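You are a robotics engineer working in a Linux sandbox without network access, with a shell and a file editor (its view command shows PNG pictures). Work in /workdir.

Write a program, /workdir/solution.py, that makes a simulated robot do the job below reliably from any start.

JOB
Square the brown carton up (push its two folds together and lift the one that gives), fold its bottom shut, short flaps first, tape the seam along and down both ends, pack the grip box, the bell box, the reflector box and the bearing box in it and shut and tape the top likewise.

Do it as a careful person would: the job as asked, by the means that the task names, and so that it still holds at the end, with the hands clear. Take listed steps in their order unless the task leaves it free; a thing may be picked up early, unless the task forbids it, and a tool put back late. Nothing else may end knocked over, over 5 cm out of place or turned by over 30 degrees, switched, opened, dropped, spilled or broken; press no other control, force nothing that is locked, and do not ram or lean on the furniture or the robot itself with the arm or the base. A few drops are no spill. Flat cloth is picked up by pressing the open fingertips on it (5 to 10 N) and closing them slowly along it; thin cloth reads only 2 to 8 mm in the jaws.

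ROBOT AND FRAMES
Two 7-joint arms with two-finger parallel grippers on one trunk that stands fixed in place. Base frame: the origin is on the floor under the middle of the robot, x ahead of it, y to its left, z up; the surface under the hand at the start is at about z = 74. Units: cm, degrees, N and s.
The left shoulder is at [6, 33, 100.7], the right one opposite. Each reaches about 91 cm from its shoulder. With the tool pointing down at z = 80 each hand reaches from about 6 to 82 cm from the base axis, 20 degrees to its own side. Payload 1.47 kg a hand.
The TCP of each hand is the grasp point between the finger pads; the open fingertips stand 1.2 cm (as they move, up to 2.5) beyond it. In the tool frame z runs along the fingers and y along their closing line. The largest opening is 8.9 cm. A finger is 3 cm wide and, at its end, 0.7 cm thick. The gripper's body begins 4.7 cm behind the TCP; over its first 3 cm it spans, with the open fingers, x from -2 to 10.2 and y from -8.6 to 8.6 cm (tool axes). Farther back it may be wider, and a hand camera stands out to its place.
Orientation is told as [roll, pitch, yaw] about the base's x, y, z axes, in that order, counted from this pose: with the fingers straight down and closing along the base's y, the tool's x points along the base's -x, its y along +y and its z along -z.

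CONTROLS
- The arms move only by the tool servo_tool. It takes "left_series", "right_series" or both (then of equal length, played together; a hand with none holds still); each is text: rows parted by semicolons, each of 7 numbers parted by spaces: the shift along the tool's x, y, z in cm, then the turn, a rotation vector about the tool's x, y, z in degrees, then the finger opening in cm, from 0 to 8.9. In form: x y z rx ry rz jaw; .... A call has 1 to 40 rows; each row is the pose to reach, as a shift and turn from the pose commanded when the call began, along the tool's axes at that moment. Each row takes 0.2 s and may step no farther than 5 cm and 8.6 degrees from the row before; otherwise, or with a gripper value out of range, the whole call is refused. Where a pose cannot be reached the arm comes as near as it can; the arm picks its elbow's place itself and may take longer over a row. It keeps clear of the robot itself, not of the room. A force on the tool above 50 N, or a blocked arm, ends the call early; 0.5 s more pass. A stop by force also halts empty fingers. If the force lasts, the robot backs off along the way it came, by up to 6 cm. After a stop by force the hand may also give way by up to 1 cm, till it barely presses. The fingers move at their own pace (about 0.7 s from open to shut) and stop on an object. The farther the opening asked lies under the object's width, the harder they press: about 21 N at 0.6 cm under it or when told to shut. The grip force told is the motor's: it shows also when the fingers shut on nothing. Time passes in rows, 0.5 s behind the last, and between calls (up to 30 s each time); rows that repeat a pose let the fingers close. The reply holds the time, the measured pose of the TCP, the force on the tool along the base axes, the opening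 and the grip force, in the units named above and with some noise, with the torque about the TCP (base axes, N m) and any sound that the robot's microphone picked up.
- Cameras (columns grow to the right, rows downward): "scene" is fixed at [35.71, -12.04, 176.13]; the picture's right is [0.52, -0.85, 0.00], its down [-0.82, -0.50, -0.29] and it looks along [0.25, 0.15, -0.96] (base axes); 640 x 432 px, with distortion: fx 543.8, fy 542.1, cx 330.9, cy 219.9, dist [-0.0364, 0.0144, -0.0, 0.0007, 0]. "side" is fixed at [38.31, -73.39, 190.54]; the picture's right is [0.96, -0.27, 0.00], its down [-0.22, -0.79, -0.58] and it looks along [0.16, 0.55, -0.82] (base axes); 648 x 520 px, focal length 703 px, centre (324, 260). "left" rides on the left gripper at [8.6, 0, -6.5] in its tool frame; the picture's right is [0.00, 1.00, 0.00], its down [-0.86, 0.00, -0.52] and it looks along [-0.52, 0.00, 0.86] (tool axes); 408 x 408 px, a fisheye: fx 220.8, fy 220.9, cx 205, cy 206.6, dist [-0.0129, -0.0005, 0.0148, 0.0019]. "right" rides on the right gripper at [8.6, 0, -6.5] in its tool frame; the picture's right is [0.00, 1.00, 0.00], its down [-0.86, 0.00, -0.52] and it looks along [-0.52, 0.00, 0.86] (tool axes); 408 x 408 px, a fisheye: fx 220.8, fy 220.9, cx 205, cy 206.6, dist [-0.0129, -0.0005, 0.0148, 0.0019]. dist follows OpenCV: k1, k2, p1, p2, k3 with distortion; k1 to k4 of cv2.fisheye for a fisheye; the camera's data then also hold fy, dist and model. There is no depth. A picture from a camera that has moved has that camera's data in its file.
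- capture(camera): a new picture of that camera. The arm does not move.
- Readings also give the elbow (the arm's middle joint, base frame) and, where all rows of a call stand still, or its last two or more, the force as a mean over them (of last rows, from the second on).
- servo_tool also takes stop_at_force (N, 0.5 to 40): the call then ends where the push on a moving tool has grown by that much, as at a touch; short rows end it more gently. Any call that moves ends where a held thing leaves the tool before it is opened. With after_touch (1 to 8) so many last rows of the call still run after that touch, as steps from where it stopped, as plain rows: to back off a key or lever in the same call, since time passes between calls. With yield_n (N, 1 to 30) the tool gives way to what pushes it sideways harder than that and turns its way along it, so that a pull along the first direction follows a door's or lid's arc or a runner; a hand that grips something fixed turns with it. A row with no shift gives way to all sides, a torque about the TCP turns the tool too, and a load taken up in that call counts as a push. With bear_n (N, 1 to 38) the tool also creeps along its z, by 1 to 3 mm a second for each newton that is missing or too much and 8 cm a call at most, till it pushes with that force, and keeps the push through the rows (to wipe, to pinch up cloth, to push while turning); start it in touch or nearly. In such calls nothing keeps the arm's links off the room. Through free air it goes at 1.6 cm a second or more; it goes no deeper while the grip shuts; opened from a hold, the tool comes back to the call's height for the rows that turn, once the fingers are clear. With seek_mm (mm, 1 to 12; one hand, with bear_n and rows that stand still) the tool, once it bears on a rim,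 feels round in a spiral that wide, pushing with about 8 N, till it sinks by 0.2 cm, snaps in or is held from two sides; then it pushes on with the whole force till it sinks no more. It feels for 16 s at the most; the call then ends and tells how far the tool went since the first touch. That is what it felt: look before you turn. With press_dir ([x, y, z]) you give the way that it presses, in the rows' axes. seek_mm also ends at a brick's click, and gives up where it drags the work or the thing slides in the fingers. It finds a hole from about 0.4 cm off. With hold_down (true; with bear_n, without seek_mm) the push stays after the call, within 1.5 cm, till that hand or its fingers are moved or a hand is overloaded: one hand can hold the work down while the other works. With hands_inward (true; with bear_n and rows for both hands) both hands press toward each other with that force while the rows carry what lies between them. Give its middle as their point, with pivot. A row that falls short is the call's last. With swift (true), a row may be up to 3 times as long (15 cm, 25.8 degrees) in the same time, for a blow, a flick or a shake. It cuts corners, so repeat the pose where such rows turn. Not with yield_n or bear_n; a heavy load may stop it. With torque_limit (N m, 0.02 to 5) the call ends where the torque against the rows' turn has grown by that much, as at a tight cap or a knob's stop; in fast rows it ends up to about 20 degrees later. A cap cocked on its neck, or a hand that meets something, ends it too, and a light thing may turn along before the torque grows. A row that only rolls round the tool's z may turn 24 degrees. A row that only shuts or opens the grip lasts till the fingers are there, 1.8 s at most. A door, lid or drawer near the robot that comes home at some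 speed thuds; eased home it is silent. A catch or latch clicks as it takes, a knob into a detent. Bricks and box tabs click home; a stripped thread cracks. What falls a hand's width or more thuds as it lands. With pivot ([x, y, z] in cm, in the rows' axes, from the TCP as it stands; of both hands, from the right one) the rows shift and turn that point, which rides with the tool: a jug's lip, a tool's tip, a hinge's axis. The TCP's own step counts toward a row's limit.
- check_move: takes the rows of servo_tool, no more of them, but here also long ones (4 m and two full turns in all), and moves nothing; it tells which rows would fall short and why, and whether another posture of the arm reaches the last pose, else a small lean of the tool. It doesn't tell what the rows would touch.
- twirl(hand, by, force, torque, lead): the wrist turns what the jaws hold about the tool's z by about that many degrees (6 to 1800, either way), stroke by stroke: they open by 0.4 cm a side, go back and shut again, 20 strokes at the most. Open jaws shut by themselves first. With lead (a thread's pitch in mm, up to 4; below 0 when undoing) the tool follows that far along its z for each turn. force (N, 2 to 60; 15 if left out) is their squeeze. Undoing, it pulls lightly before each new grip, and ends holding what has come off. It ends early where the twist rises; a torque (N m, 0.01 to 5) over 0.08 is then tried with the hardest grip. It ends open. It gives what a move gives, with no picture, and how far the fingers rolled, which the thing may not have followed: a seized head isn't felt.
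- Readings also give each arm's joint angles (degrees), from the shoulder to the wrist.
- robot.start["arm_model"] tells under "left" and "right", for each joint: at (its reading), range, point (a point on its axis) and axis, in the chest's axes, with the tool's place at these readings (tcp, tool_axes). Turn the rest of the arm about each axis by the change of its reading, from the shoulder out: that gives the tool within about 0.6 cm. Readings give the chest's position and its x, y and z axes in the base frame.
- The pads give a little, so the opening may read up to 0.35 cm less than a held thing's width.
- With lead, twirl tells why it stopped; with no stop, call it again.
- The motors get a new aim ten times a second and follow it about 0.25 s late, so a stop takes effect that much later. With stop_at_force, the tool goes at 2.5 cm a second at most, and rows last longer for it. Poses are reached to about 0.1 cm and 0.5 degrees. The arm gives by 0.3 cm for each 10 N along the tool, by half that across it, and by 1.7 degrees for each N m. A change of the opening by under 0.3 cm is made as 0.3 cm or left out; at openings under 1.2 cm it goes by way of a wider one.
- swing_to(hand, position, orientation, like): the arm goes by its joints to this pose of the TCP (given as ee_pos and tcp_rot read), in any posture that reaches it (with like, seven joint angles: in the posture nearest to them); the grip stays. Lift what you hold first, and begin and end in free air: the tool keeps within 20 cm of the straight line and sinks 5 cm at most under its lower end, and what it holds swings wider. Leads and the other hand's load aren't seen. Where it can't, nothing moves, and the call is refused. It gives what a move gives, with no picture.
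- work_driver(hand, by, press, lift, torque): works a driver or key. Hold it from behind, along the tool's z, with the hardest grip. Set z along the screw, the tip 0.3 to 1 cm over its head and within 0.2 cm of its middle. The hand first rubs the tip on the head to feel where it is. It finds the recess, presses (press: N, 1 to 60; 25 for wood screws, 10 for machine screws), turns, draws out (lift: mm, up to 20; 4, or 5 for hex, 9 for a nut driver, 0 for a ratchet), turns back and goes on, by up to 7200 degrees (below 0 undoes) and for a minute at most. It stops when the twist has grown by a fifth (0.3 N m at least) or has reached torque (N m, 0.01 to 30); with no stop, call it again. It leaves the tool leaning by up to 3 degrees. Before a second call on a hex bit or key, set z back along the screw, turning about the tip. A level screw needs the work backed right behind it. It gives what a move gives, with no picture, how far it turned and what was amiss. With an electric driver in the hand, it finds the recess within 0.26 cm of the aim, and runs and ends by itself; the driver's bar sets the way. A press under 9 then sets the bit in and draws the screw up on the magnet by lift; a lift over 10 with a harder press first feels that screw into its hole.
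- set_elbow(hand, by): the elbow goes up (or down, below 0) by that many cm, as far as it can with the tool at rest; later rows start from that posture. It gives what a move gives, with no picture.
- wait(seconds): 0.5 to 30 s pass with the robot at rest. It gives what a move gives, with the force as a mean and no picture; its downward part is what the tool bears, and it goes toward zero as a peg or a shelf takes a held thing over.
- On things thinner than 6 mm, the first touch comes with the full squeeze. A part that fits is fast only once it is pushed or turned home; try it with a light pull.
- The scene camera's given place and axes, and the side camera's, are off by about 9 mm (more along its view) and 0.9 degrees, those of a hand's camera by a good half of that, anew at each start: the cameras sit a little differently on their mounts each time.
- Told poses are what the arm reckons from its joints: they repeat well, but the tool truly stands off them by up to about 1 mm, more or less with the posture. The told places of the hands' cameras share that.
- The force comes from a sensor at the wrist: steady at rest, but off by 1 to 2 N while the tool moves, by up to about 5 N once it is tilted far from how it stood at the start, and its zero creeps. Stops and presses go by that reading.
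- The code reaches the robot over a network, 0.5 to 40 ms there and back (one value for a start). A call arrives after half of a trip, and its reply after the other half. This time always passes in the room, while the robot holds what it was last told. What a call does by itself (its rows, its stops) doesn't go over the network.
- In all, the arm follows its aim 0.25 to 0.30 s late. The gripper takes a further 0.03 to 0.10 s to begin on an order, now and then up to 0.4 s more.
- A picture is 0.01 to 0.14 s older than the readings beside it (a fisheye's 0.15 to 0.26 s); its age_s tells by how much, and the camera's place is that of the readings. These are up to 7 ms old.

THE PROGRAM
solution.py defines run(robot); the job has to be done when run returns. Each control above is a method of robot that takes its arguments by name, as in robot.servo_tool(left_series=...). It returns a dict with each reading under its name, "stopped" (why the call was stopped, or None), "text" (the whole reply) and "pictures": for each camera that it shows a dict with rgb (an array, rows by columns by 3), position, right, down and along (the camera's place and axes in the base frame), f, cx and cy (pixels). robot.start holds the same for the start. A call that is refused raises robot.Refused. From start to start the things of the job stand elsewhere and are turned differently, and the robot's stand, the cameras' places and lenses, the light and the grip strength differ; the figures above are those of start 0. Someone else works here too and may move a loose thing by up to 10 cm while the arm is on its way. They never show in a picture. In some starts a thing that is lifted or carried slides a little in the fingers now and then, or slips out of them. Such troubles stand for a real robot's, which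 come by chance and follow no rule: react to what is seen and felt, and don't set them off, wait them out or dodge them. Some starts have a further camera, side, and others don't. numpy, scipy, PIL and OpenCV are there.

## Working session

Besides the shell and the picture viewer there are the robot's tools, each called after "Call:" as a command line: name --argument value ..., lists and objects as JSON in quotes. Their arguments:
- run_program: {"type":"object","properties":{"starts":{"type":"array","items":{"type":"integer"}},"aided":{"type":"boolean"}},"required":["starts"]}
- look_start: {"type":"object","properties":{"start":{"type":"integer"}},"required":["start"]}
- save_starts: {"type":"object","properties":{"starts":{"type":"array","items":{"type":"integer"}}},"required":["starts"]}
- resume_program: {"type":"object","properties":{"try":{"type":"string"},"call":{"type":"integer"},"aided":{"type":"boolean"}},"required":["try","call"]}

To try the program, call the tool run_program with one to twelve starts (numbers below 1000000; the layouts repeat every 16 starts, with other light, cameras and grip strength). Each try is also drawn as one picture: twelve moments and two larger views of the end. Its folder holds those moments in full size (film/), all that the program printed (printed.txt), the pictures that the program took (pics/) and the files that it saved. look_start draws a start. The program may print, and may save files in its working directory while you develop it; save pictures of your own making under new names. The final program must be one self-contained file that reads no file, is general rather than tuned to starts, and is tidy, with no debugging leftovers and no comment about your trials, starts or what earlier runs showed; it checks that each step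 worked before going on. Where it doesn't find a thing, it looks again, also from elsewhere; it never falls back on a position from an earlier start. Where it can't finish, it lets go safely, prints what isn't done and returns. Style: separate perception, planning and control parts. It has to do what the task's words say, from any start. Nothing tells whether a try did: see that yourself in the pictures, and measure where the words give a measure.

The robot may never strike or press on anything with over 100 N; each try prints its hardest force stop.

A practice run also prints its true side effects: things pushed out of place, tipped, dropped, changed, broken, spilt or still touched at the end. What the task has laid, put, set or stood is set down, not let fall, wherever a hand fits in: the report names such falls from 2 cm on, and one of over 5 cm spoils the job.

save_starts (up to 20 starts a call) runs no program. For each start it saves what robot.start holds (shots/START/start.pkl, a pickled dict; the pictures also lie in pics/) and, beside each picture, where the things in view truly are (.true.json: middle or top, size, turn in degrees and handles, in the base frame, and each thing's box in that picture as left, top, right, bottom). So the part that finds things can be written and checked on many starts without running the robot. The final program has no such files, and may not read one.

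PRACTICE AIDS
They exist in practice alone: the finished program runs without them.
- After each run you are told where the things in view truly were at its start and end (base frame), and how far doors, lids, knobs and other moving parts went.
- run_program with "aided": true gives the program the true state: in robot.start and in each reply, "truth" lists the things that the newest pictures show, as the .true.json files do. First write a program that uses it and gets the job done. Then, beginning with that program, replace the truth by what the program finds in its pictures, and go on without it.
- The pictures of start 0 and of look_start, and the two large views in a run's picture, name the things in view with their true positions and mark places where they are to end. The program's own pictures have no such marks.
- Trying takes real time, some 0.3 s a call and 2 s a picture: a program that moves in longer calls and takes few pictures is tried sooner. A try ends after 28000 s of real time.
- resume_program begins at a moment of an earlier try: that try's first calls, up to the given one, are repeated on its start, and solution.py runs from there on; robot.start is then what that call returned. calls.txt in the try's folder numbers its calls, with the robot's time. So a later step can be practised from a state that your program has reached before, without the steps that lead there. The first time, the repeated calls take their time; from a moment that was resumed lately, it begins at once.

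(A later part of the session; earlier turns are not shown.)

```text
Stopped: could not tape the top. Not done: tape the top.

start 27: the program ran to its end; ended at 1346 s after 623 calls; force stops 0; side effects: none; picture: runs/044_start27/film.png
truly, at the start (base frame, cm): grip box middle [62.1, 36.8, 75.9], turned 0.0 degrees; brown carton inside top [61.8, -3.2, 81.3], turned -106.0 degrees; bell box middle [62.0, 23.8, 76.4], turned 0.0 degrees; reflector box middle [71.3, 23.8, 75.7], turned 0.0 degrees; bearing box middle [71.4, 36.3, 75.9], turned 0.0 degrees; black spares tray middle [66.6, 31.3, 74.7], turned 0.0 degrees; brown carton back bottom flap middle [53.9, -15.4, 75.1], turned to 0.0 degrees (shut 90.0, open 0.0); brown carton right bottom flap middle [53.4, -18.4, 74.4], turned to -0.0 degrees (shut 90.0, open 0.0); brown carton front bottom flap middle [57.8, -2.0, 74.2], turned to 0.0 degrees (shut 90.0, open 0.0); brown carton left bottom flap middle [59.0, 0.8, 74.8], turned to 0.0 degrees (shut 90.0, open 0.0); brown carton back wall middle [61.9, -17.8, 75.1], turned to 178.0 degrees (shut 90.0, open 0.0); brown carton right wall middle [61.1, -20.7, 74.4], turned to 2.0 degrees (shut 90.0, open 0.0); brown carton left wall middle [66.7, -1.4, 74.8], turned to 2.0 degrees (shut 90.0, open 0.0)
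truly, at the end (base frame, cm): brown carton middle [62.6, -5.2, 79.0], turned 174.0 degrees; grip box middle [70.3, 0.8, 76.2], turned -7.0 degrees; brown carton inside top [63.3, 1.9, 74.8], turned 174.0 degrees; bell box middle [63.1, 5.5, 76.3], turned -96.0 degrees; reflector box middle [55.3, -0.6, 76.0], turned -3.0 degrees; bearing box middle [62.5, -0.8, 75.8], turned -96.0 degrees; brown carton back top flap middle [63.2, 5.6, 83.8], turned to 90.3 degrees (shut 90.0, open 0.0); brown carton right top flap middle [56.5, 2.8, 83.4], turned to 90.0 degrees (shut 90.0, open 0.0); brown carton back wall middle [63.6, 9.1, 79.0], turned to 92.0 degrees (shut 90.0, open 0.0); brown carton front top flap middle [62.9, -1.6, 83.8], turned to 90.3 degrees (shut 90.0, open 0.0); brown carton right wall middle [53.0, 3.0, 79.0], turned to 88.0 degrees (shut 90.0, open 0.0); brown carton left top flap middle [69.7, 1.2, 83.4], turned to 90.1 degrees (shut 90.0, open 0.0); red tape gun middle [65.8, -40.7, 76.9], turned -6.0 degrees
truly, parts that move: brown carton back bottom flap turns from 90 (shut) to 0 (open) degrees: 0 at the start, 0 to 90.4 on the way, 90 at the end; brown carton right bottom flap turns from 90 (shut) to 0 (open) degrees: -0 at the start, -0 to 148.2 on the way, 89.7 at the end; brown carton front bottom flap turns from 90 (shut) to 0 (open) degrees: 0 at the start, 0 to 90.4 on the way, 90 at the end; brown carton left bottom flap turns from 90 (shut) to 0 (open) degrees: 0 at the start, 0 to 151.9 on the way, 89.7 at the end; brown carton back wall turns from 90 (shut) to 0 (open) degrees: 178 at the start, 45 to 178 on the way, 92 at the end; brown carton right wall turns from 90 (shut) to 0 (open) degrees: 2 at the start, 2 to 135 on the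 way, 88 at the end; brown carton left wall turns from 90 (shut) to 0 (open) degrees: 2 at the start, 2 to 135 on the way, 88 at the end; brown carton right top flap turns from 90 (shut) to 0 (open) degrees: -0 at the start, -0 to 146 on the way, 90 at the end
Trying to square the carton up: the fold does not give.
The carton is packed and taped.

start 29: the program ran to its end; ended at 1438 s after 666 calls; force stops 0; side effects: none; picture: runs/044_start29/film.png
truly, at the start (base frame, cm): brown carton middle [63.3, -2.3, 74.2], turned -76.0 degrees; grip box middle [71.1, 27.4, 75.9], turned -94.0 degrees; brown carton inside top [59.2, -3.4, 81.3], turned -76.0 degrees; bell box middle [58.1, 28.4, 76.4], turned -94.0 degrees; reflector box middle [57.4, 19.1, 75.7], turned -94.0 degrees; bearing box middle [69.9, 18.2, 75.9], turned -94.0 degrees; brown carton back bottom flap middle [58.6, -17.9, 75.1], turned to 0.0 degrees (shut 90.0, open 0.0); black spares tray middle [65.3, 23.4, 74.7], turned -94.0 degrees; brown carton front bottom flap middle [55.1, -4.4, 74.2], turned to 0.0 degrees (shut 90.0, open 0.0); brown carton right bottom flap middle [59.8, -20.8, 74.4], turned to -0.0 degrees (shut 90.0, open 0.0); brown carton left bottom flap middle [54.8, -1.4, 74.8], turned to 0.0 degrees (shut 90.0, open 0.0); brown carton back wall middle [66.8, -15.8, 75.1], turned to 178.0 degrees (shut 90.0, open 0.0); brown carton right wall middle [67.5, -18.8, 74.4], turned to 2.0 degrees (shut 90.0, open 0.0); brown carton left wall middle [62.5, 0.6, 74.8], turned to 2.0 degrees (shut 90.0, open 0.0); brown carton back top flap middle [74.9, -13.7, 75.1], turned to 0.0 degrees (shut 90.0, open 0.0); brown carton left top flap middle [70.2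, 2.6, 74.8], turned to 0.0 degrees (shut 90.0, open 0.0)
truly, at the end (base frame, cm): brown carton middle [61.0, -16.4, 79.0], turned -172.0 degrees; grip box middle [67.2, -8.8, 76.2], turned -172.0 degrees; brown carton inside top [60.0, -9.3, 74.8], turned -172.0 degrees; reflector box middle [53.1, -13.9, 76.0], turned -171.0 degrees; bearing box middle [60.4, -12.4, 75.8], turned -82.0 degrees; brown carton right top flap middle [53.2, -10.1, 83.4], turned to 90.0 degrees (shut 90.0, open 0.0); brown carton front top flap middle [60.5, -12.9, 83.8], turned to 90.3 degrees (shut 90.0, open 0.0); brown carton right wall middle [49.7, -10.7, 79.0], turned to 87.7 degrees (shut 90.0, open 0.0); brown carton back top flap middle [59.0, -5.8, 83.8], turned to 90.3 degrees (shut 90.0, open 0.0); brown carton left top flap middle [66.3, -8.5, 83.4], turned to 90.0 degrees (shut 90.0, open 0.0); brown carton right bottom flap middle [53.2, -10.1, 74.5], turned to 89.7 degrees (shut 90.0, open 0.0); brown carton back wall middle [58.5, -2.3, 79.0], turned to 92.3 degrees (shut 90.0, open 0.0); brown carton front bottom flap middle [60.5, -12.9, 74.2], turned to 90.0 degrees (shut 90.0, open 0.0); black spares tray middle [65.3, 23.4, 74.7], turned -94.0 degrees
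truly, parts that move: brown carton back bottom flap turns from 90 (shut) to 0 (open) degrees: 0 at the start, 0 to 90.4 on the way, 90 at the end; brown carton front bottom flap turns from 90 (shut) to 0 (open) degrees: 0 at the start, 0 to 90.4 on the way, 90 at the end; brown carton right bottom flap turns from 90 (shut) to 0 (open) degrees: -0 at the start, -0 to 154.1 on the way, 89.7 at the end; brown carton left bottom flap turns from 90 (shut) to 0 (open) degrees: 0 at the start, 0 to 142.6 on the way, 89.7 at the end; brown carton back wall turns from 90 (shut) to 0 (open) degrees: 178 at the start, 45 to 178 on the way, 92.3 at the end; brown carton right wall turns from 90 (shut) to 0 (open) degrees: 2 at the start, 2 to 135 on the way, 87.7 at the end; brown carton left wall turns from 90 (shut) to 0 (open) degrees: 2 at the start, 2 to 135 on the way, 87.7 at the end; brown carton back top flap turns from 90 (shut) to 0 (open) degrees: 0 at the start, -99 to 90.3 on the way, 90.3 at the end
Trying to square the carton up: the fold does not give.
Trying to square the carton up: the fold does not give.
Trying to pack the bearing box: it has been moved.
The carton is packed and taped.

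start 30: the program ran to its end; ended at 618 s after 272 calls; force stops 1, the hardest at 64 N; side effects: tape gun on the floor; picture: runs/044_start30/film.png
truly, at the start (base frame, cm): brown carton middle [58.5, -13.0, 74.2], turned -90.0 degrees; grip box middle [65.0, 16.5, 75.9], turned -90.0 degrees; brown carton inside top [54.2, -13.0, 81.3], turned -90.0 degrees; bell box middle [52.0, 16.5, 76.4], turned -90.0 degrees; reflector box middle [52.0, 7.2, 75.7], turned -90.0 degrees; bearing box middle [64.5, 7.2, 75.9], turned -90.0 degrees; brown carton back bottom flap middle [50.1, -27.0, 75.1], turned to 0.0 degrees (shut 90.0, open 0.0); black spares tray middle [59.5, 12.0, 74.7], turned -90.0 degrees; brown carton front bottom flap middle [50.1, -13.0, 74.2], turned to 0.0 degrees (shut 90.0, open 0.0); brown carton left bottom flap middle [50.5, -10.0, 74.8], turned to 0.0 degrees (shut 90.0, open 0.0); brown carton right bottom flap middle [50.5, -30.0, 74.4], turned to -0.0 degrees (shut 90.0, open 0.0); brown carton back wall middle [58.5, -27.0, 75.1], turned to 178.0 degrees (shut 90.0, open 0.0); brown carton left wall middle [58.5, -10.0, 74.8], turned to 2.0 degrees (shut 90.0, open 0.0); brown carton right wall middle [58.5, -30.0, 74.4], turned to 2.0 degrees (shut 90.0, open 0.0); brown carton back top flap middle [66.8, -27.0, 75.1], turned to 0.0 degrees (shut 90.0, open 0.0); brown carton left top flap middle [66.4, -10.0, 74.8], turned to 0.0 degrees (shut 90.0, open 0.0)
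truly, at the end (base frame, cm): brown carton middle [61.1, -15.7, 85.9], turned 18.0 degrees; grip box middle [65.0, 16.5, 75.9], turned -90.0 degrees; brown carton inside top [58.9, -8.9, 90.1], turned 18.0 degrees; bell box middle [52.0, 16.5, 76.4], turned -90.0 degrees; reflector box middle [52.0, 7.2, 75.7], turned -90.0 degrees; bearing box middle [64.5, 7.2, 75.9], turned -90.0 degrees; brown carton left bottom flap middle [52.6, -11.0, 90.5], turned to 87.1 degrees (shut 90.0, open 0.0); brown carton left wall middle [49.2, -12.0, 85.9], turned to 89.8 degrees (shut 90.0, open 0.0); brown carton front bottom flap middle [60.3, -13.0, 92.9], turned to 52.9 degrees (shut 90.0, open 0.0); brown carton back bottom flap middle [57.6, -4.8, 92.9], turned to 53.0 degrees (shut 90.0, open 0.0); brown carton back wall middle [56.7, -2.1, 85.9], turned to 90.2 degrees (shut 90.0, open 0.0); brown carton left top flap middle [49.2, -12.0, 77.9], turned to 0.0 degrees (shut 90.0, open 0.0); brown carton right bottom flap middle [65.3, -6.9, 89.9], turned to 96.0 degrees (shut 90.0, open 0.0); brown carton front top flap middle [61.1, -15.7, 77.5], turned to 0.2 degrees (shut 90.0, open 0.0); black spares tray middle [59.5, 12.0, 74.7], turned -90.0 degrees; brown carton back top flap middle [56.8, -2.1, 77.5], turned to 1.5 degrees (shut 90.0, open 0.0)
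truly, parts that move: brown carton back bottom flap turns from 90 (shut) to 0 (open) degrees: 0 at the start, 0 to 90.5 on the way, 53 at the end; brown carton front bottom flap turns from 90 (shut) to 0 (open) degrees: 0 at the start, 0 to 90.4 on the way, 52.9 at the end; brown carton left bottom flap turns from 90 (shut) to 0 (open) degrees: 0 at the start, 0 to 142.3 on the way, 87.1 at the end; brown carton right bottom flap turns from 90 (shut) to 0 (open) degrees: -0 at the start, -0 to 158.7 on the way, 96 at the end; brown carton back wall turns from 90 (shut) to 0 (open) degrees: 178 at the start, 45 to 178 on the way, 90.2 at the end; brown carton left wall turns from 90 (shut) to 0 (open) degrees: 2 at the start, 2 to 135 on the way, 89.8 at the end; brown carton right wall turns from 90 (shut) to 0 (open) degrees: 2 at the start, 2 to 135 on the way, 89.8 at the end; brown carton back top flap turns from 90 (shut) to 0 (open) degrees: 0 at the start, -1.1 to 3 on the way, 1.5 at the end
Trying to tape the bottom: stopped in row 28 (right hand): the force on the tool passed its limit at 64 N (the readings are from after the stop); the commanded 
Trying to tape the bottom: the tape gun is not found.
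Trying to tape the bottom: the tape gun is not found.
Trying to tape the bottom: the tape gun is not found.
Stopped: could not tape the bottom. Not done: tape the bottom, turn the carton over, spread the top flaps, pack the grip box, pack the bell box, pack the reflec

start 31: the program ran to its end; ended at 376 s after 188 calls; force stops 0; side effects: none; picture: runs/044_start31/film.png
truly, at the start (base frame, cm): grip box middle [55.2, 18.2, 75.9], turned -2.0 degrees; brown carton inside top [55.1, -16.9, 81.3], turned -103.0 degrees; bell box middle [54.7, 5.2, 76.4], turned -2.0 degrees; reflector box middle [64.0, 4.9, 75.7], turned -2.0 degrees; bearing box middle [64.5, 17.4, 75.9], turned -2.0 degrees; brown carton back bottom flap middle [47.8, -29.6, 75.1], turned to 0.0 degrees (shut 90.0, open 0.0); brown carton front bottom flap middle [51.0, -16.0, 74.2], turned to 0.0 degrees (shut 90.0, open 0.0); brown carton left bottom flap middle [52.1, -13.1, 74.8], turned to 0.0 degrees (shut 90.0, open 0.0); brown carton right bottom flap middle [47.5, -32.6, 74.4], turned to -0.0 degrees (shut 90.0, open 0.0); black spares tray middle [59.5, 12.5, 74.7], turned -2.0 degrees; brown carton back wall middle [56.0, -31.5, 75.1], turned to 178.0 degrees (shut 90.0, open 0.0); brown carton left wall middle [59.9, -14.9, 74.8], turned to 2.0 degrees (shut 90.0, open 0.0); brown carton right wall middle [55.3, -34.4, 74.4], turned to 2.0 degrees (shut 90.0, open 0.0); brown carton back top flap middle [64.2, -33.4, 75.1], turned to 0.0 degrees (shut 90.0, open 0.0); brown carton left top flap middle [67.7, -16.8, 74.8], turned to 0.0 degrees (shut 90.0, open 0.0); brown carton front top flap middle [67.4, -19.8, 74.2], turned to 0.0 degrees (shut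 90.0, open 0.0)
truly, at the end (base frame, cm): grip box middle [55.2, 18.2, 75.9], turned -2.0 degrees; brown carton inside top [51.7, -15.8, 81.3], turned -100.0 degrees; bell box middle [54.7, 5.2, 76.4], turned -2.0 degrees; reflector box middle [64.0, 4.9, 75.7], turned -2.0 degrees; bearing box middle [64.5, 17.4, 75.9], turned -2.0 degrees; brown carton back bottom flap middle [45.1, -28.9, 75.1], turned to 0.0 degrees (shut 90.0, open 0.0); brown carton back wall middle [53.4, -30.4, 75.1], turned to 178.0 degrees (shut 90.0, open 0.0); brown carton right bottom flap middle [45.0, -31.9, 74.4], turned to 0.0 degrees (shut 90.0, open 0.0); brown carton right wall middle [52.8, -33.3, 74.4], turned to 2.0 degrees (shut 90.0, open 0.0); brown carton front bottom flap middle [47.6, -15.1, 74.2], turned to 0.1 degrees (shut 90.0, open 0.0); brown carton left bottom flap middle [48.5, -12.2, 74.8], turned to 0.0 degrees (shut 90.0, open 0.0); brown carton back top flap middle [61.6, -31.8, 75.1], turned to 0.0 degrees (shut 90.0, open 0.0); black spares tray middle [59.5, 12.5, 74.7], turned -2.0 degrees; brown carton left wall middle [56.4, -13.6, 74.8], turned to 2.0 degrees (shut 90.0, open 0.0); brown carton right top flap middle [60.7, -34.7, 74.4], turned to -0.0 degrees (shut 90.0, open 0.0); brown carton front top flap middle [64.1, -18.1, 74.2], turned to 0.0 degrees (shut 90.0, open 0.0)
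truly, parts that move: brown carton back bottom flap turns from 90 (shut) to 0 (open) degrees: 0 at the start, 0 to 0 on the way, 0 at the end; brown carton front bottom flap turns from 90 (shut) to 0 (open) degrees: 0 at the start, 0 to 0.1 on the way, 0.1 at the end; brown carton left bottom flap turns from 90 (shut) to 0 (open) degrees: 0 at the start, 0 to 0 on the way, 0 at the end; brown carton right bottom flap turns from 90 (shut) to 0 (open) degrees: -0 at the start, -0 to -0 on the way, 0 at the end; brown carton back wall turns from 90 (shut) to 0 (open) degrees: 178 at the start, 178 to 178 on the way, 178 at the end; brown carton left wall turns from 90 (shut) to 0 (open) degrees: 2 at the start, 2 to 2 on the way, 2 at the end; brown carton right wall turns from 90 (shut) to 0 (open) degrees: 2 at the start, 2 to 2 on the way, 2 at the end; brown carton back top flap turns from 90 (shut) to 0 (open) degrees: 0 at the start, 0 to 0 on the way, 0 at the end
Stopped: could not square the carton up. Not done: square the carton up, stand the carton up, fold the short bottom flaps, turn the carton lengthwise, fold the

start 32: the program ran to its end; ended at 1299 s after 607 calls; force stops 0; side effects: none; picture: runs/044_start32/film.png
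truly, at the start (base frame, cm): grip box middle [62.0, 15.3, 75.9], turned 177.0 degrees; brown carton inside top [59.3, -15.4, 81.3], turned -87.0 degrees; bell box middle [62.7, 28.3, 76.4], turned 177.0 degrees; reflector box middle [53.4, 28.8, 75.7], turned 177.0 degrees; bearing box middle [52.8, 16.3, 75.9], turned 177.0 degrees; brown carton left bottom flap middle [55.4, -12.6, 74.8], turned to 0.0 degrees (shut 90.0, open 0.0); brown carton front bottom flap middle [55.2, -15.6, 74.2], turned to 0.0 degrees (shut 90.0, open 0.0); brown carton back bottom flap middle [55.9, -29.6, 75.1], turned to 0.0 degrees (shut 90.0, open 0.0); brown carton left wall middle [63.4, -12.2, 74.8], turned to 2.0 degrees (shut 90.0, open 0.0); brown carton right bottom flap middle [56.4, -32.6, 74.4], turned to -0.0 degrees (shut 90.0, open 0.0); brown carton back wall middle [64.2, -29.2, 75.1], turned to 178.0 degrees (shut 90.0, open 0.0); black spares tray middle [57.8, 21.1, 74.7], turned 177.0 degrees; brown carton left top flap middle [71.4, -11.8, 74.8], turned to 0.0 degrees (shut 90.0, open 0.0); brown carton front top flap middle [71.9, -14.8, 74.2], turned to 0.0 degrees (shut 90.0, open 0.0); brown carton back top flap middle [72.6, -28.8, 75.1], turned to 0.0 degrees (shut 90.0, open 0.0); brown carton right top flap middle [72.4, -31.8, 74.4], turned to -0.0 degrees (shut 90.0, open 0.0)
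truly, at the end (base frame, cm): brown carton middle [56.7, -21.0, 79.0], turned -164.0 degrees; grip box middle [61.8, -12.6, 76.2], turned -163.0 degrees; brown carton inside top [54.7, -14.1, 74.8], turned -164.0 degrees; bell box middle [53.2, -11.2, 76.3], turned 106.0 degrees; brown carton right top flap middle [48.0, -15.8, 83.4], turned to 90.0 degrees (shut 90.0, open 0.0); brown carton front top flap middle [55.7, -17.5, 83.8], turned to 90.3 degrees (shut 90.0, open 0.0); brown carton back top flap middle [53.2, -10.7, 83.8], turned to 90.3 degrees (shut 90.0, open 0.0); brown carton right wall middle [44.6, -16.9, 79.0], turned to 87.7 degrees (shut 90.0, open 0.0); brown carton left top flap middle [60.8, -12.4, 83.4], turned to 90.0 degrees (shut 90.0, open 0.0); brown carton back wall middle [52.2, -7.3, 79.0], turned to 92.3 degrees (shut 90.0, open 0.0); brown carton right bottom flap middle [48.0, -15.8, 74.5], turned to 89.7 degrees (shut 90.0, open 0.0); brown carton front bottom flap middle [55.7, -17.5, 74.2], turned to 90.0 degrees (shut 90.0, open 0.0); brown carton left wall middle [64.2, -11.3, 79.0], turned to 87.7 degrees (shut 90.0, open 0.0); brown carton back bottom flap middle [53.2, -10.7, 74.2], turned to 90.0 degrees (shut 90.0, open 0.0); brown carton left bottom flap middle [60.8, -12.4, 74.5], turned to 89.7 degrees (shut 90.0, open 0.0); black spares tray middle [57.8, 21.1, 74.7], turned 177.0 degrees
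truly, parts that move: brown carton left bottom flap turns from 90 (shut) to 0 (open) degrees: 0 at the start, 0 to 147.5 on the way, 89.7 at the end; brown carton front bottom flap turns from 90 (shut) to 0 (open) degrees: 0 at the start, -0.1 to 90.4 on the way, 90 at the end; brown carton back bottom flap turns from 90 (shut) to 0 (open) degrees: 0 at the start, 0 to 90.4 on the way, 90 at the end; brown carton left wall turns from 90 (shut) to 0 (open) degrees: 2 at the start, 2 to 135 on the way, 87.7 at the end; brown carton right bottom flap turns from 90 (shut) to 0 (open) degrees: -0 at the start, -0 to 154 on the way, 89.7 at the end; brown carton back wall turns from 90 (shut) to 0 (open) degrees: 178 at the start, 45 to 178 on the way, 92.3 at the end; brown carton left top flap turns from 90 (shut) to 0 (open) degrees: 0 at the start, 0 to 142.7 on the way, 90 at the end; brown carton front top flap turns from 90 (shut) to 0 (open) degrees: 0 at the start, -100.3 to 90.3 on the way, 90.3 at the end
The carton is packed and taped.

start 33: the program ran to its end; ended at 1551 s after 718 calls; force stops 0; side effects: none; picture: runs/044_start33/film.png
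truly, at the start (base frame, cm): brown carton middle [61.7, -17.5, 74.2], turned -96.0 degrees; grip box middle [54.9, 6.0, 75.9], turned 91.0 degrees; brown carton inside top [57.5, -17.1, 81.3], turned -96.0 degrees; bell box middle [67.9, 6.3, 76.4], turned 91.0 degrees; reflector box middle [67.7, 15.6, 75.7], turned 91.0 degrees; bearing box middle [55.2, 15.3, 75.9], turned 91.0 degrees; brown carton back bottom flap middle [51.8, -30.5, 75.1], turned to 0.0 degrees (shut 90.0, open 0.0); brown carton front bottom flap middle [53.4, -16.6, 74.2], turned to 0.0 degrees (shut 90.0, open 0.0); brown carton left bottom flap middle [54.1, -13.7, 74.8], turned to 0.0 degrees (shut 90.0, open 0.0); brown carton right bottom flap middle [51.9, -33.5, 74.4], turned to -0.0 degrees (shut 90.0, open 0.0); black spares tray middle [60.3, 10.6, 74.7], turned 91.0 degrees; brown carton back wall middle [60.1, -31.4, 75.1], turned to 178.0 degrees (shut 90.0, open 0.0); brown carton left wall middle [62.1, -14.6, 74.8], turned to 2.0 degrees (shut 90.0, open 0.0); brown carton right wall middle [59.8, -34.5, 74.4], turned to 2.0 degrees (shut 90.0, open 0.0); brown carton back top flap middle [68.5, -32.4, 75.1], turned to 0.0 degrees (shut 90.0, open 0.0); brown carton left top flap middle [70.0, -15.4, 74.8], turned to 0.0 degrees (shut 90.0, open 0.0)
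truly, at the end (base frame, cm): brown carton middle [56.3, -25.9, 79.0], turned -167.0 degrees; grip box middle [61.9, -17.8, 76.2], turned 12.0 degrees; brown carton inside top [54.8, -18.9, 74.8], turned -167.0 degrees; bell box middle [53.6, -15.9, 76.3], turned -77.0 degrees; reflector box middle [48.3, -24.0, 76.0], turned 13.0 degrees; bearing box middle [55.1, -21.9, 75.8], turned 103.0 degrees; brown carton right top flap middle [48.1, -20.3, 83.4], turned to 90.0 degrees (shut 90.0, open 0.0); brown carton front top flap middle [55.6, -22.4, 83.8], turned to 90.3 degrees (shut 90.0, open 0.0); brown carton back top flap middle [53.6, -15.5, 83.8], turned to 90.3 degrees (shut 90.0, open 0.0); brown carton left top flap middle [61.1, -17.6, 83.4], turned to 90.0 degrees (shut 90.0, open 0.0); brown carton right wall middle [44.7, -21.2, 79.0], turned to 88.5 degrees (shut 90.0, open 0.0); brown carton back wall middle [52.8, -12.0, 79.0], turned to 91.5 degrees (shut 90.0, open 0.0); brown carton right bottom flap middle [48.1, -20.3, 74.5], turned to 89.7 degrees (shut 90.0, open 0.0); brown carton left wall middle [64.5, -16.7, 79.0], turned to 88.5 degrees (shut 90.0, open 0.0); brown carton front bottom flap middle [55.6, -22.4, 74.2], turned to 90.0 degrees (shut 90.0, open 0.0); brown carton back bottom flap middle [53.6, -15.5, 74.2], turned to 90.0 degrees (shut 90.0, open 0.0)
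truly, parts that move: brown carton back bottom flap turns from 90 (shut) to 0 (open) degrees: 0 at the start, 0 to 90.6 on the way, 90 at the end; brown carton front bottom flap turns from 90 (shut) to 0 (open) degrees: 0 at the start, 0 to 90.5 on the way, 90 at the end; brown carton left bottom flap turns from 90 (shut) to 0 (open) degrees: 0 at the start, 0 to 139.5 on the way, 89.7 at the end; brown carton right bottom flap turns from 90 (shut) to 0 (open) degrees: -0 at the start, -0 to 159.8 on the way, 89.7 at the end; brown carton back wall turns from 90 (shut) to 0 (open) degrees: 178 at the start, 45 to 178 on the way, 91.5 at the end; brown carton left wall turns from 90 (shut) to 0 (open) degrees: 2 at the start, 2 to 135 on the way, 88.5 at the end; brown carton right wall turns from 90 (shut) to 0 (open) degrees: 2 at the start, 2 to 135 on the way, 88.5 at the end; brown carton back top flap turns from 90 (shut) to 0 (open) degrees: 0 at the start, -99.8 to 90.4 on the way, 90.3 at the end
Trying to tape the top: the roller does not meet the carton where it should.
Trying to tape the top: the roller does not meet the carton where it should.
The carton is packed and taped.

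start 34: the program ran to its end; ended at 1335 s after 641 calls; force stops 0; side effects: none; picture: runs/044_start34/film.png
truly, at the start (base frame, cm): brown carton middle [64.6, -4.3, 74.2], turned -72.0 degrees; grip box middle [57.1, 32.8, 75.9], turned 3.0 degrees; brown carton inside top [60.6, -5.6, 81.3], turned -72.0 degrees; bell box middle [57.8, 19.8, 76.4], turned 3.0 degrees; reflector box middle [67.1, 20.3, 75.7], turned 3.0 degrees; bearing box middle [66.4, 32.8, 75.9], turned 3.0 degrees; brown carton left bottom flap middle [56.1, -3.9, 74.8], turned to 0.0 degrees (shut 90.0, open 0.0); brown carton front bottom flap middle [56.6, -6.8, 74.2], turned to 0.0 degrees (shut 90.0, open 0.0); brown carton back bottom flap middle [60.9, -20.2, 75.1], turned to 0.0 degrees (shut 90.0, open 0.0); black spares tray middle [61.9, 27.5, 74.7], turned 3.0 degrees; brown carton left wall middle [63.7, -1.4, 74.8], turned to 2.0 degrees (shut 90.0, open 0.0); brown carton back wall middle [68.9, -17.6, 75.1], turned to 178.0 degrees (shut 90.0, open 0.0); brown carton left top flap middle [71.3, 1.0, 74.8], turned to 0.0 degrees (shut 90.0, open 0.0); brown carton front top flap middle [72.6, -1.8, 74.2], turned to 0.0 degrees (shut 90.0, open 0.0); brown carton back top flap middle [76.9, -15.1, 75.1], turned to 0.0 degrees (shut 90.0, open 0.0)
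truly, at the end (base frame, cm): brown carton middle [50.5, -11.6, 79.0], turned 176.0 degrees; grip box middle [58.5, -5.2, 76.2], turned -3.0 degrees; brown carton inside top [51.1, -4.4, 74.8], turned 176.0 degrees; bell box middle [51.1, -1.1, 76.3], turned -95.0 degrees; reflector box middle [43.8, -7.5, 76.0], turned -2.0 degrees; bearing box middle [51.0, -7.4, 75.8], turned -92.0 degrees; brown carton back top flap middle [51.1, 0.2, 86.3], turned to 45.5 degrees (shut 90.0, open 0.0); brown carton front top flap middle [50.7, -9.1, 86.3], turned to 45.2 degrees (shut 90.0, open 0.0); brown carton right top flap middle [44.3, -3.8, 83.5], turned to 88.5 degrees (shut 90.0, open 0.0); brown carton back wall middle [51.3, 2.8, 79.0], turned to 91.7 degrees (shut 90.0, open 0.0); brown carton left top flap middle [57.5, -5.0, 83.6], turned to 87.8 degrees (shut 90.0, open 0.0); black spares tray middle [61.9, 27.5, 74.7], turned 3.0 degrees; brown carton right wall middle [40.7, -3.6, 79.0], turned to 88.3 degrees (shut 90.0, open 0.0); red tape gun middle [73.0, -48.0, 76.9], turned 18.0 degrees
truly, parts that move: brown carton left bottom flap turns from 90 (shut) to 0 (open) degrees: 0 at the start, 0 to 143.1 on the way, 89.7 at the end; brown carton front bottom flap turns from 90 (shut) to 0 (open) degrees: 0 at the start, 0 to 90.5 on the way, 90 at the end; brown carton back bottom flap turns from 90 (shut) to 0 (open) degrees: 0 at the start, 0 to 90.6 on the way, 90 at the end; brown carton left wall turns from 90 (shut) to 0 (open) degrees: 2 at the start, 2 to 135 on the way, 88.3 at the end; brown carton back wall turns from 90 (shut) to 0 (open) degrees: 178 at the start, 45 to 178 on the way, 91.7 at the end; brown carton left top flap turns from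 90 (shut) to 0 (open) degrees: 0 at the start, 0 to 142.2 on the way, 87.8 at the end; brown carton front top flap turns from 90 (shut) to 0 (open) degrees: 0 at the start, -100.1 to 86.1 on the way, 45.2 at the end; brown carton back top flap turns from 90 (shut) to 0 (open) degrees: 0 at the start, -98.7 to 85.8 on the way, 45.5 at the end
Trying to square the carton up: the fold does not give.
Trying to tape the top: the roller does not meet the carton where it should.
Trying to tape the top: it is out of reach.
Trying to tape the top: it is out of reach.
Trying to tape the top: it is out of reach.
Stopped: could not tape the top. Not done: tape the top.
```

```bash
cd /workdir/runs; cut -c1-220 044_start31/log.txt | sed -n 10,70p
```

```text
=== 1 square the carton up: call 24 clock 42.3 cpu 5
opening spot [[57.5, -24.7, 76.5], [54.2, -23.4, 79.2]] [[4.8, 15.9, 5.0, 27.6, 21.2, 0.2, 4.8, 1.2, 0.0], [1.7, 0.9, 0.8, 3.0, 1.0, 2.5, 0.1, 0.5, 0.4]]
  costs [0.3 0.1 0.2] chose 1 0.1
  confirm [0.  0.1 0.3] 0.79 145
    press 9 [4.8 2. ] [0. 0.]
    press 9 [ 3.5 -0.1] [0.17 0.07]
    press 9 [ 3.3 -0.4] [0.29 0.07]
    press 9 [ 2.1 -0.5] [0.41 0.05]
    press 9 [ 0.5 -0.3] [0.48 0.04]
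    slid [2.8 0.2 6.8] [ 1.9 -0.7  5.8]
  carton
     [ 54.5 -23.4  79.3   2.4  -0.    0. ] 0.99 226
     [ 54.5 -23.4  79.3   2.4  -0.    0. ] 0.99 227
     TRUE [51.8, -15.8, 81.3] -100.0 bbf=0 btf=0 bw=178 fbf=0 ftf=0 lbf=0 ltf=0 lw=2 rbf=0 rtf=-0 rw=2
opening spot [[54.5, -23.4, 79.3], [54.2, -23.4, 79.2]] [[1.7, 1.0, 1.3, 5.1, 1.1, 1.8, 0.2, 0.1, 0.0], [1.7, 0.9, 1.2, 3.0, 1.0, 2.5, 0.1, 0.1, 0.0]]
  costs [0.  0.1 0.2] chose 0 0.0
  confirm [ 0.1 -0.   0.3] 0.83 141
    press 9 [5.6 2.9] [0. 0.]
    press 9 [4.  0.3] [0.2 0.1]
    press 9 [2.2 0.2] [0.34 0.11]
    press 9 [2.2 0.2] [0.41 0.12]
    press 9 [0.8 0.4] [0.49 0.13]
    slid [1.5 0.2 6.9] [3.3 0.5 6.8]
  carton
     [ 54.4 -23.4  79.4   2.5  -0.    0. ] 1.00 228
     [ 54.4 -23.4  79.4   2.5  -0.    0. ] 1.00 228
     TRUE [51.7, -15.8, 81.3] -100.0 bbf=0 btf=0 bw=178 fbf=0 ftf=0 lbf=0 ltf=0 lw=2 rbf=0 rtf=-0 rw=2
opening spot [[54.4, -23.4, 79.4], [54.2, -23.4, 79.2]] [[1.7, 0.9, 0.8, 5.1, 1.1, 2.0, 0.2, 0.1, 0.0], [1.7, 0.9, 0.8, 3.0, 1.0, 2.5, 0.1, 0.1, 0.0]]
  costs [0.  0.1 0.2] chose 0 0.0
  confirm [0.1 0.  0.2] 0.82 138
    press 9 [5.  2.6] [0. 0.]
    press 9 [3.2 0.1] [0.18 0.09]
    press 9 [ 2.2 -0.3] [0.29 0.09]
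    press 9 [ 2.2 -0.1] [0.36 0.08]
    press 9 [ 1.1 -0.1] [0.44 0.08]
    slid [0.4 2.  7.9] [ 2.1 -0.6  5.3]
  carton
     [ 54.4 -23.4  79.6   2.6  -0.    0. ] 1.00 228
     [ 54.4 -23.4  79.6   2.6  -0.    0. ] 1.00 228
     TRUE [51.7, -15.9, 81.3] -100.0 bbf=0 btf=0 bw=178 fbf=0 ftf=0 lbf=0 ltf=0 lw=2 rbf=0 rtf=-0 rw=2
opening spot [[54.4, -23.4, 79.6], [54.2, -23.4, 79.2]] [[1.7, 0.9, 0.9, 5.1, 1.0, 1.9, 0.2, 0.1, 0.0], [1.7, 0.9, 0.8, 3.0, 1.0, 2.5, 0.1, 0.1, 0.0]]
  costs [0.  0.1 0.2] chose 0 0.0
  confirm [ 0.1 -0.   0.1] 0.77 131
    press 9 [4.8 2.1] [0. 0.]
    press 9 [3.9 0.4] [0.17 0.07]
    press 9 [ 3.  -0.2] [0.3  0.09]
    press 9 [2.7 0. ] [0.41 0.08]
    press 9 [1.6 0.2] [0.5  0.08]
    press 9 [-0.1  0.3] [0.56 0.09]
    slid [-0.5  2.4  8.9] [ 2.5 -0.6  5.2]
  carton
     [ 54.5 -23.5  79.7   2.4  -0.    0. ] 0.98 232
     [ 54.5 -23.5  79.7   2.4  -0.    0. ] 0.98 232
     TRUE [51.7, -15.9, 81.3] -100.0 bbf=0 btf=0 bw=178 fbf=0 ftf=0 lbf=0 ltf=0 lw=2 rbf=0 rtf=-0 rw=2
opening spot [[54.5, -23.5, 79.7], [54.2, -23.5, 79.2]] [[1.7, 1.5, 0.9, 5.1, 1.0, 1.8, 0.2, 0.1, 0.0], [1.7, 0.9, 0.8, 3.0, 1.0, 2.5, 0.1, 0.1, 0.0]]
  costs [0.  0.1 0.2] chose 0 0.0
  confirm [ 0.1 -0.   0.2] 0.86 147
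    press 9 [4.9 2. ] [0. 0.]
    press 9 [3.6 0.6] [0.17 0.07]
    press 9 [3.1 0.8] [0.3  0.09]
    press 9 [ 0.5 -0.5] [0.41 0.12]
```

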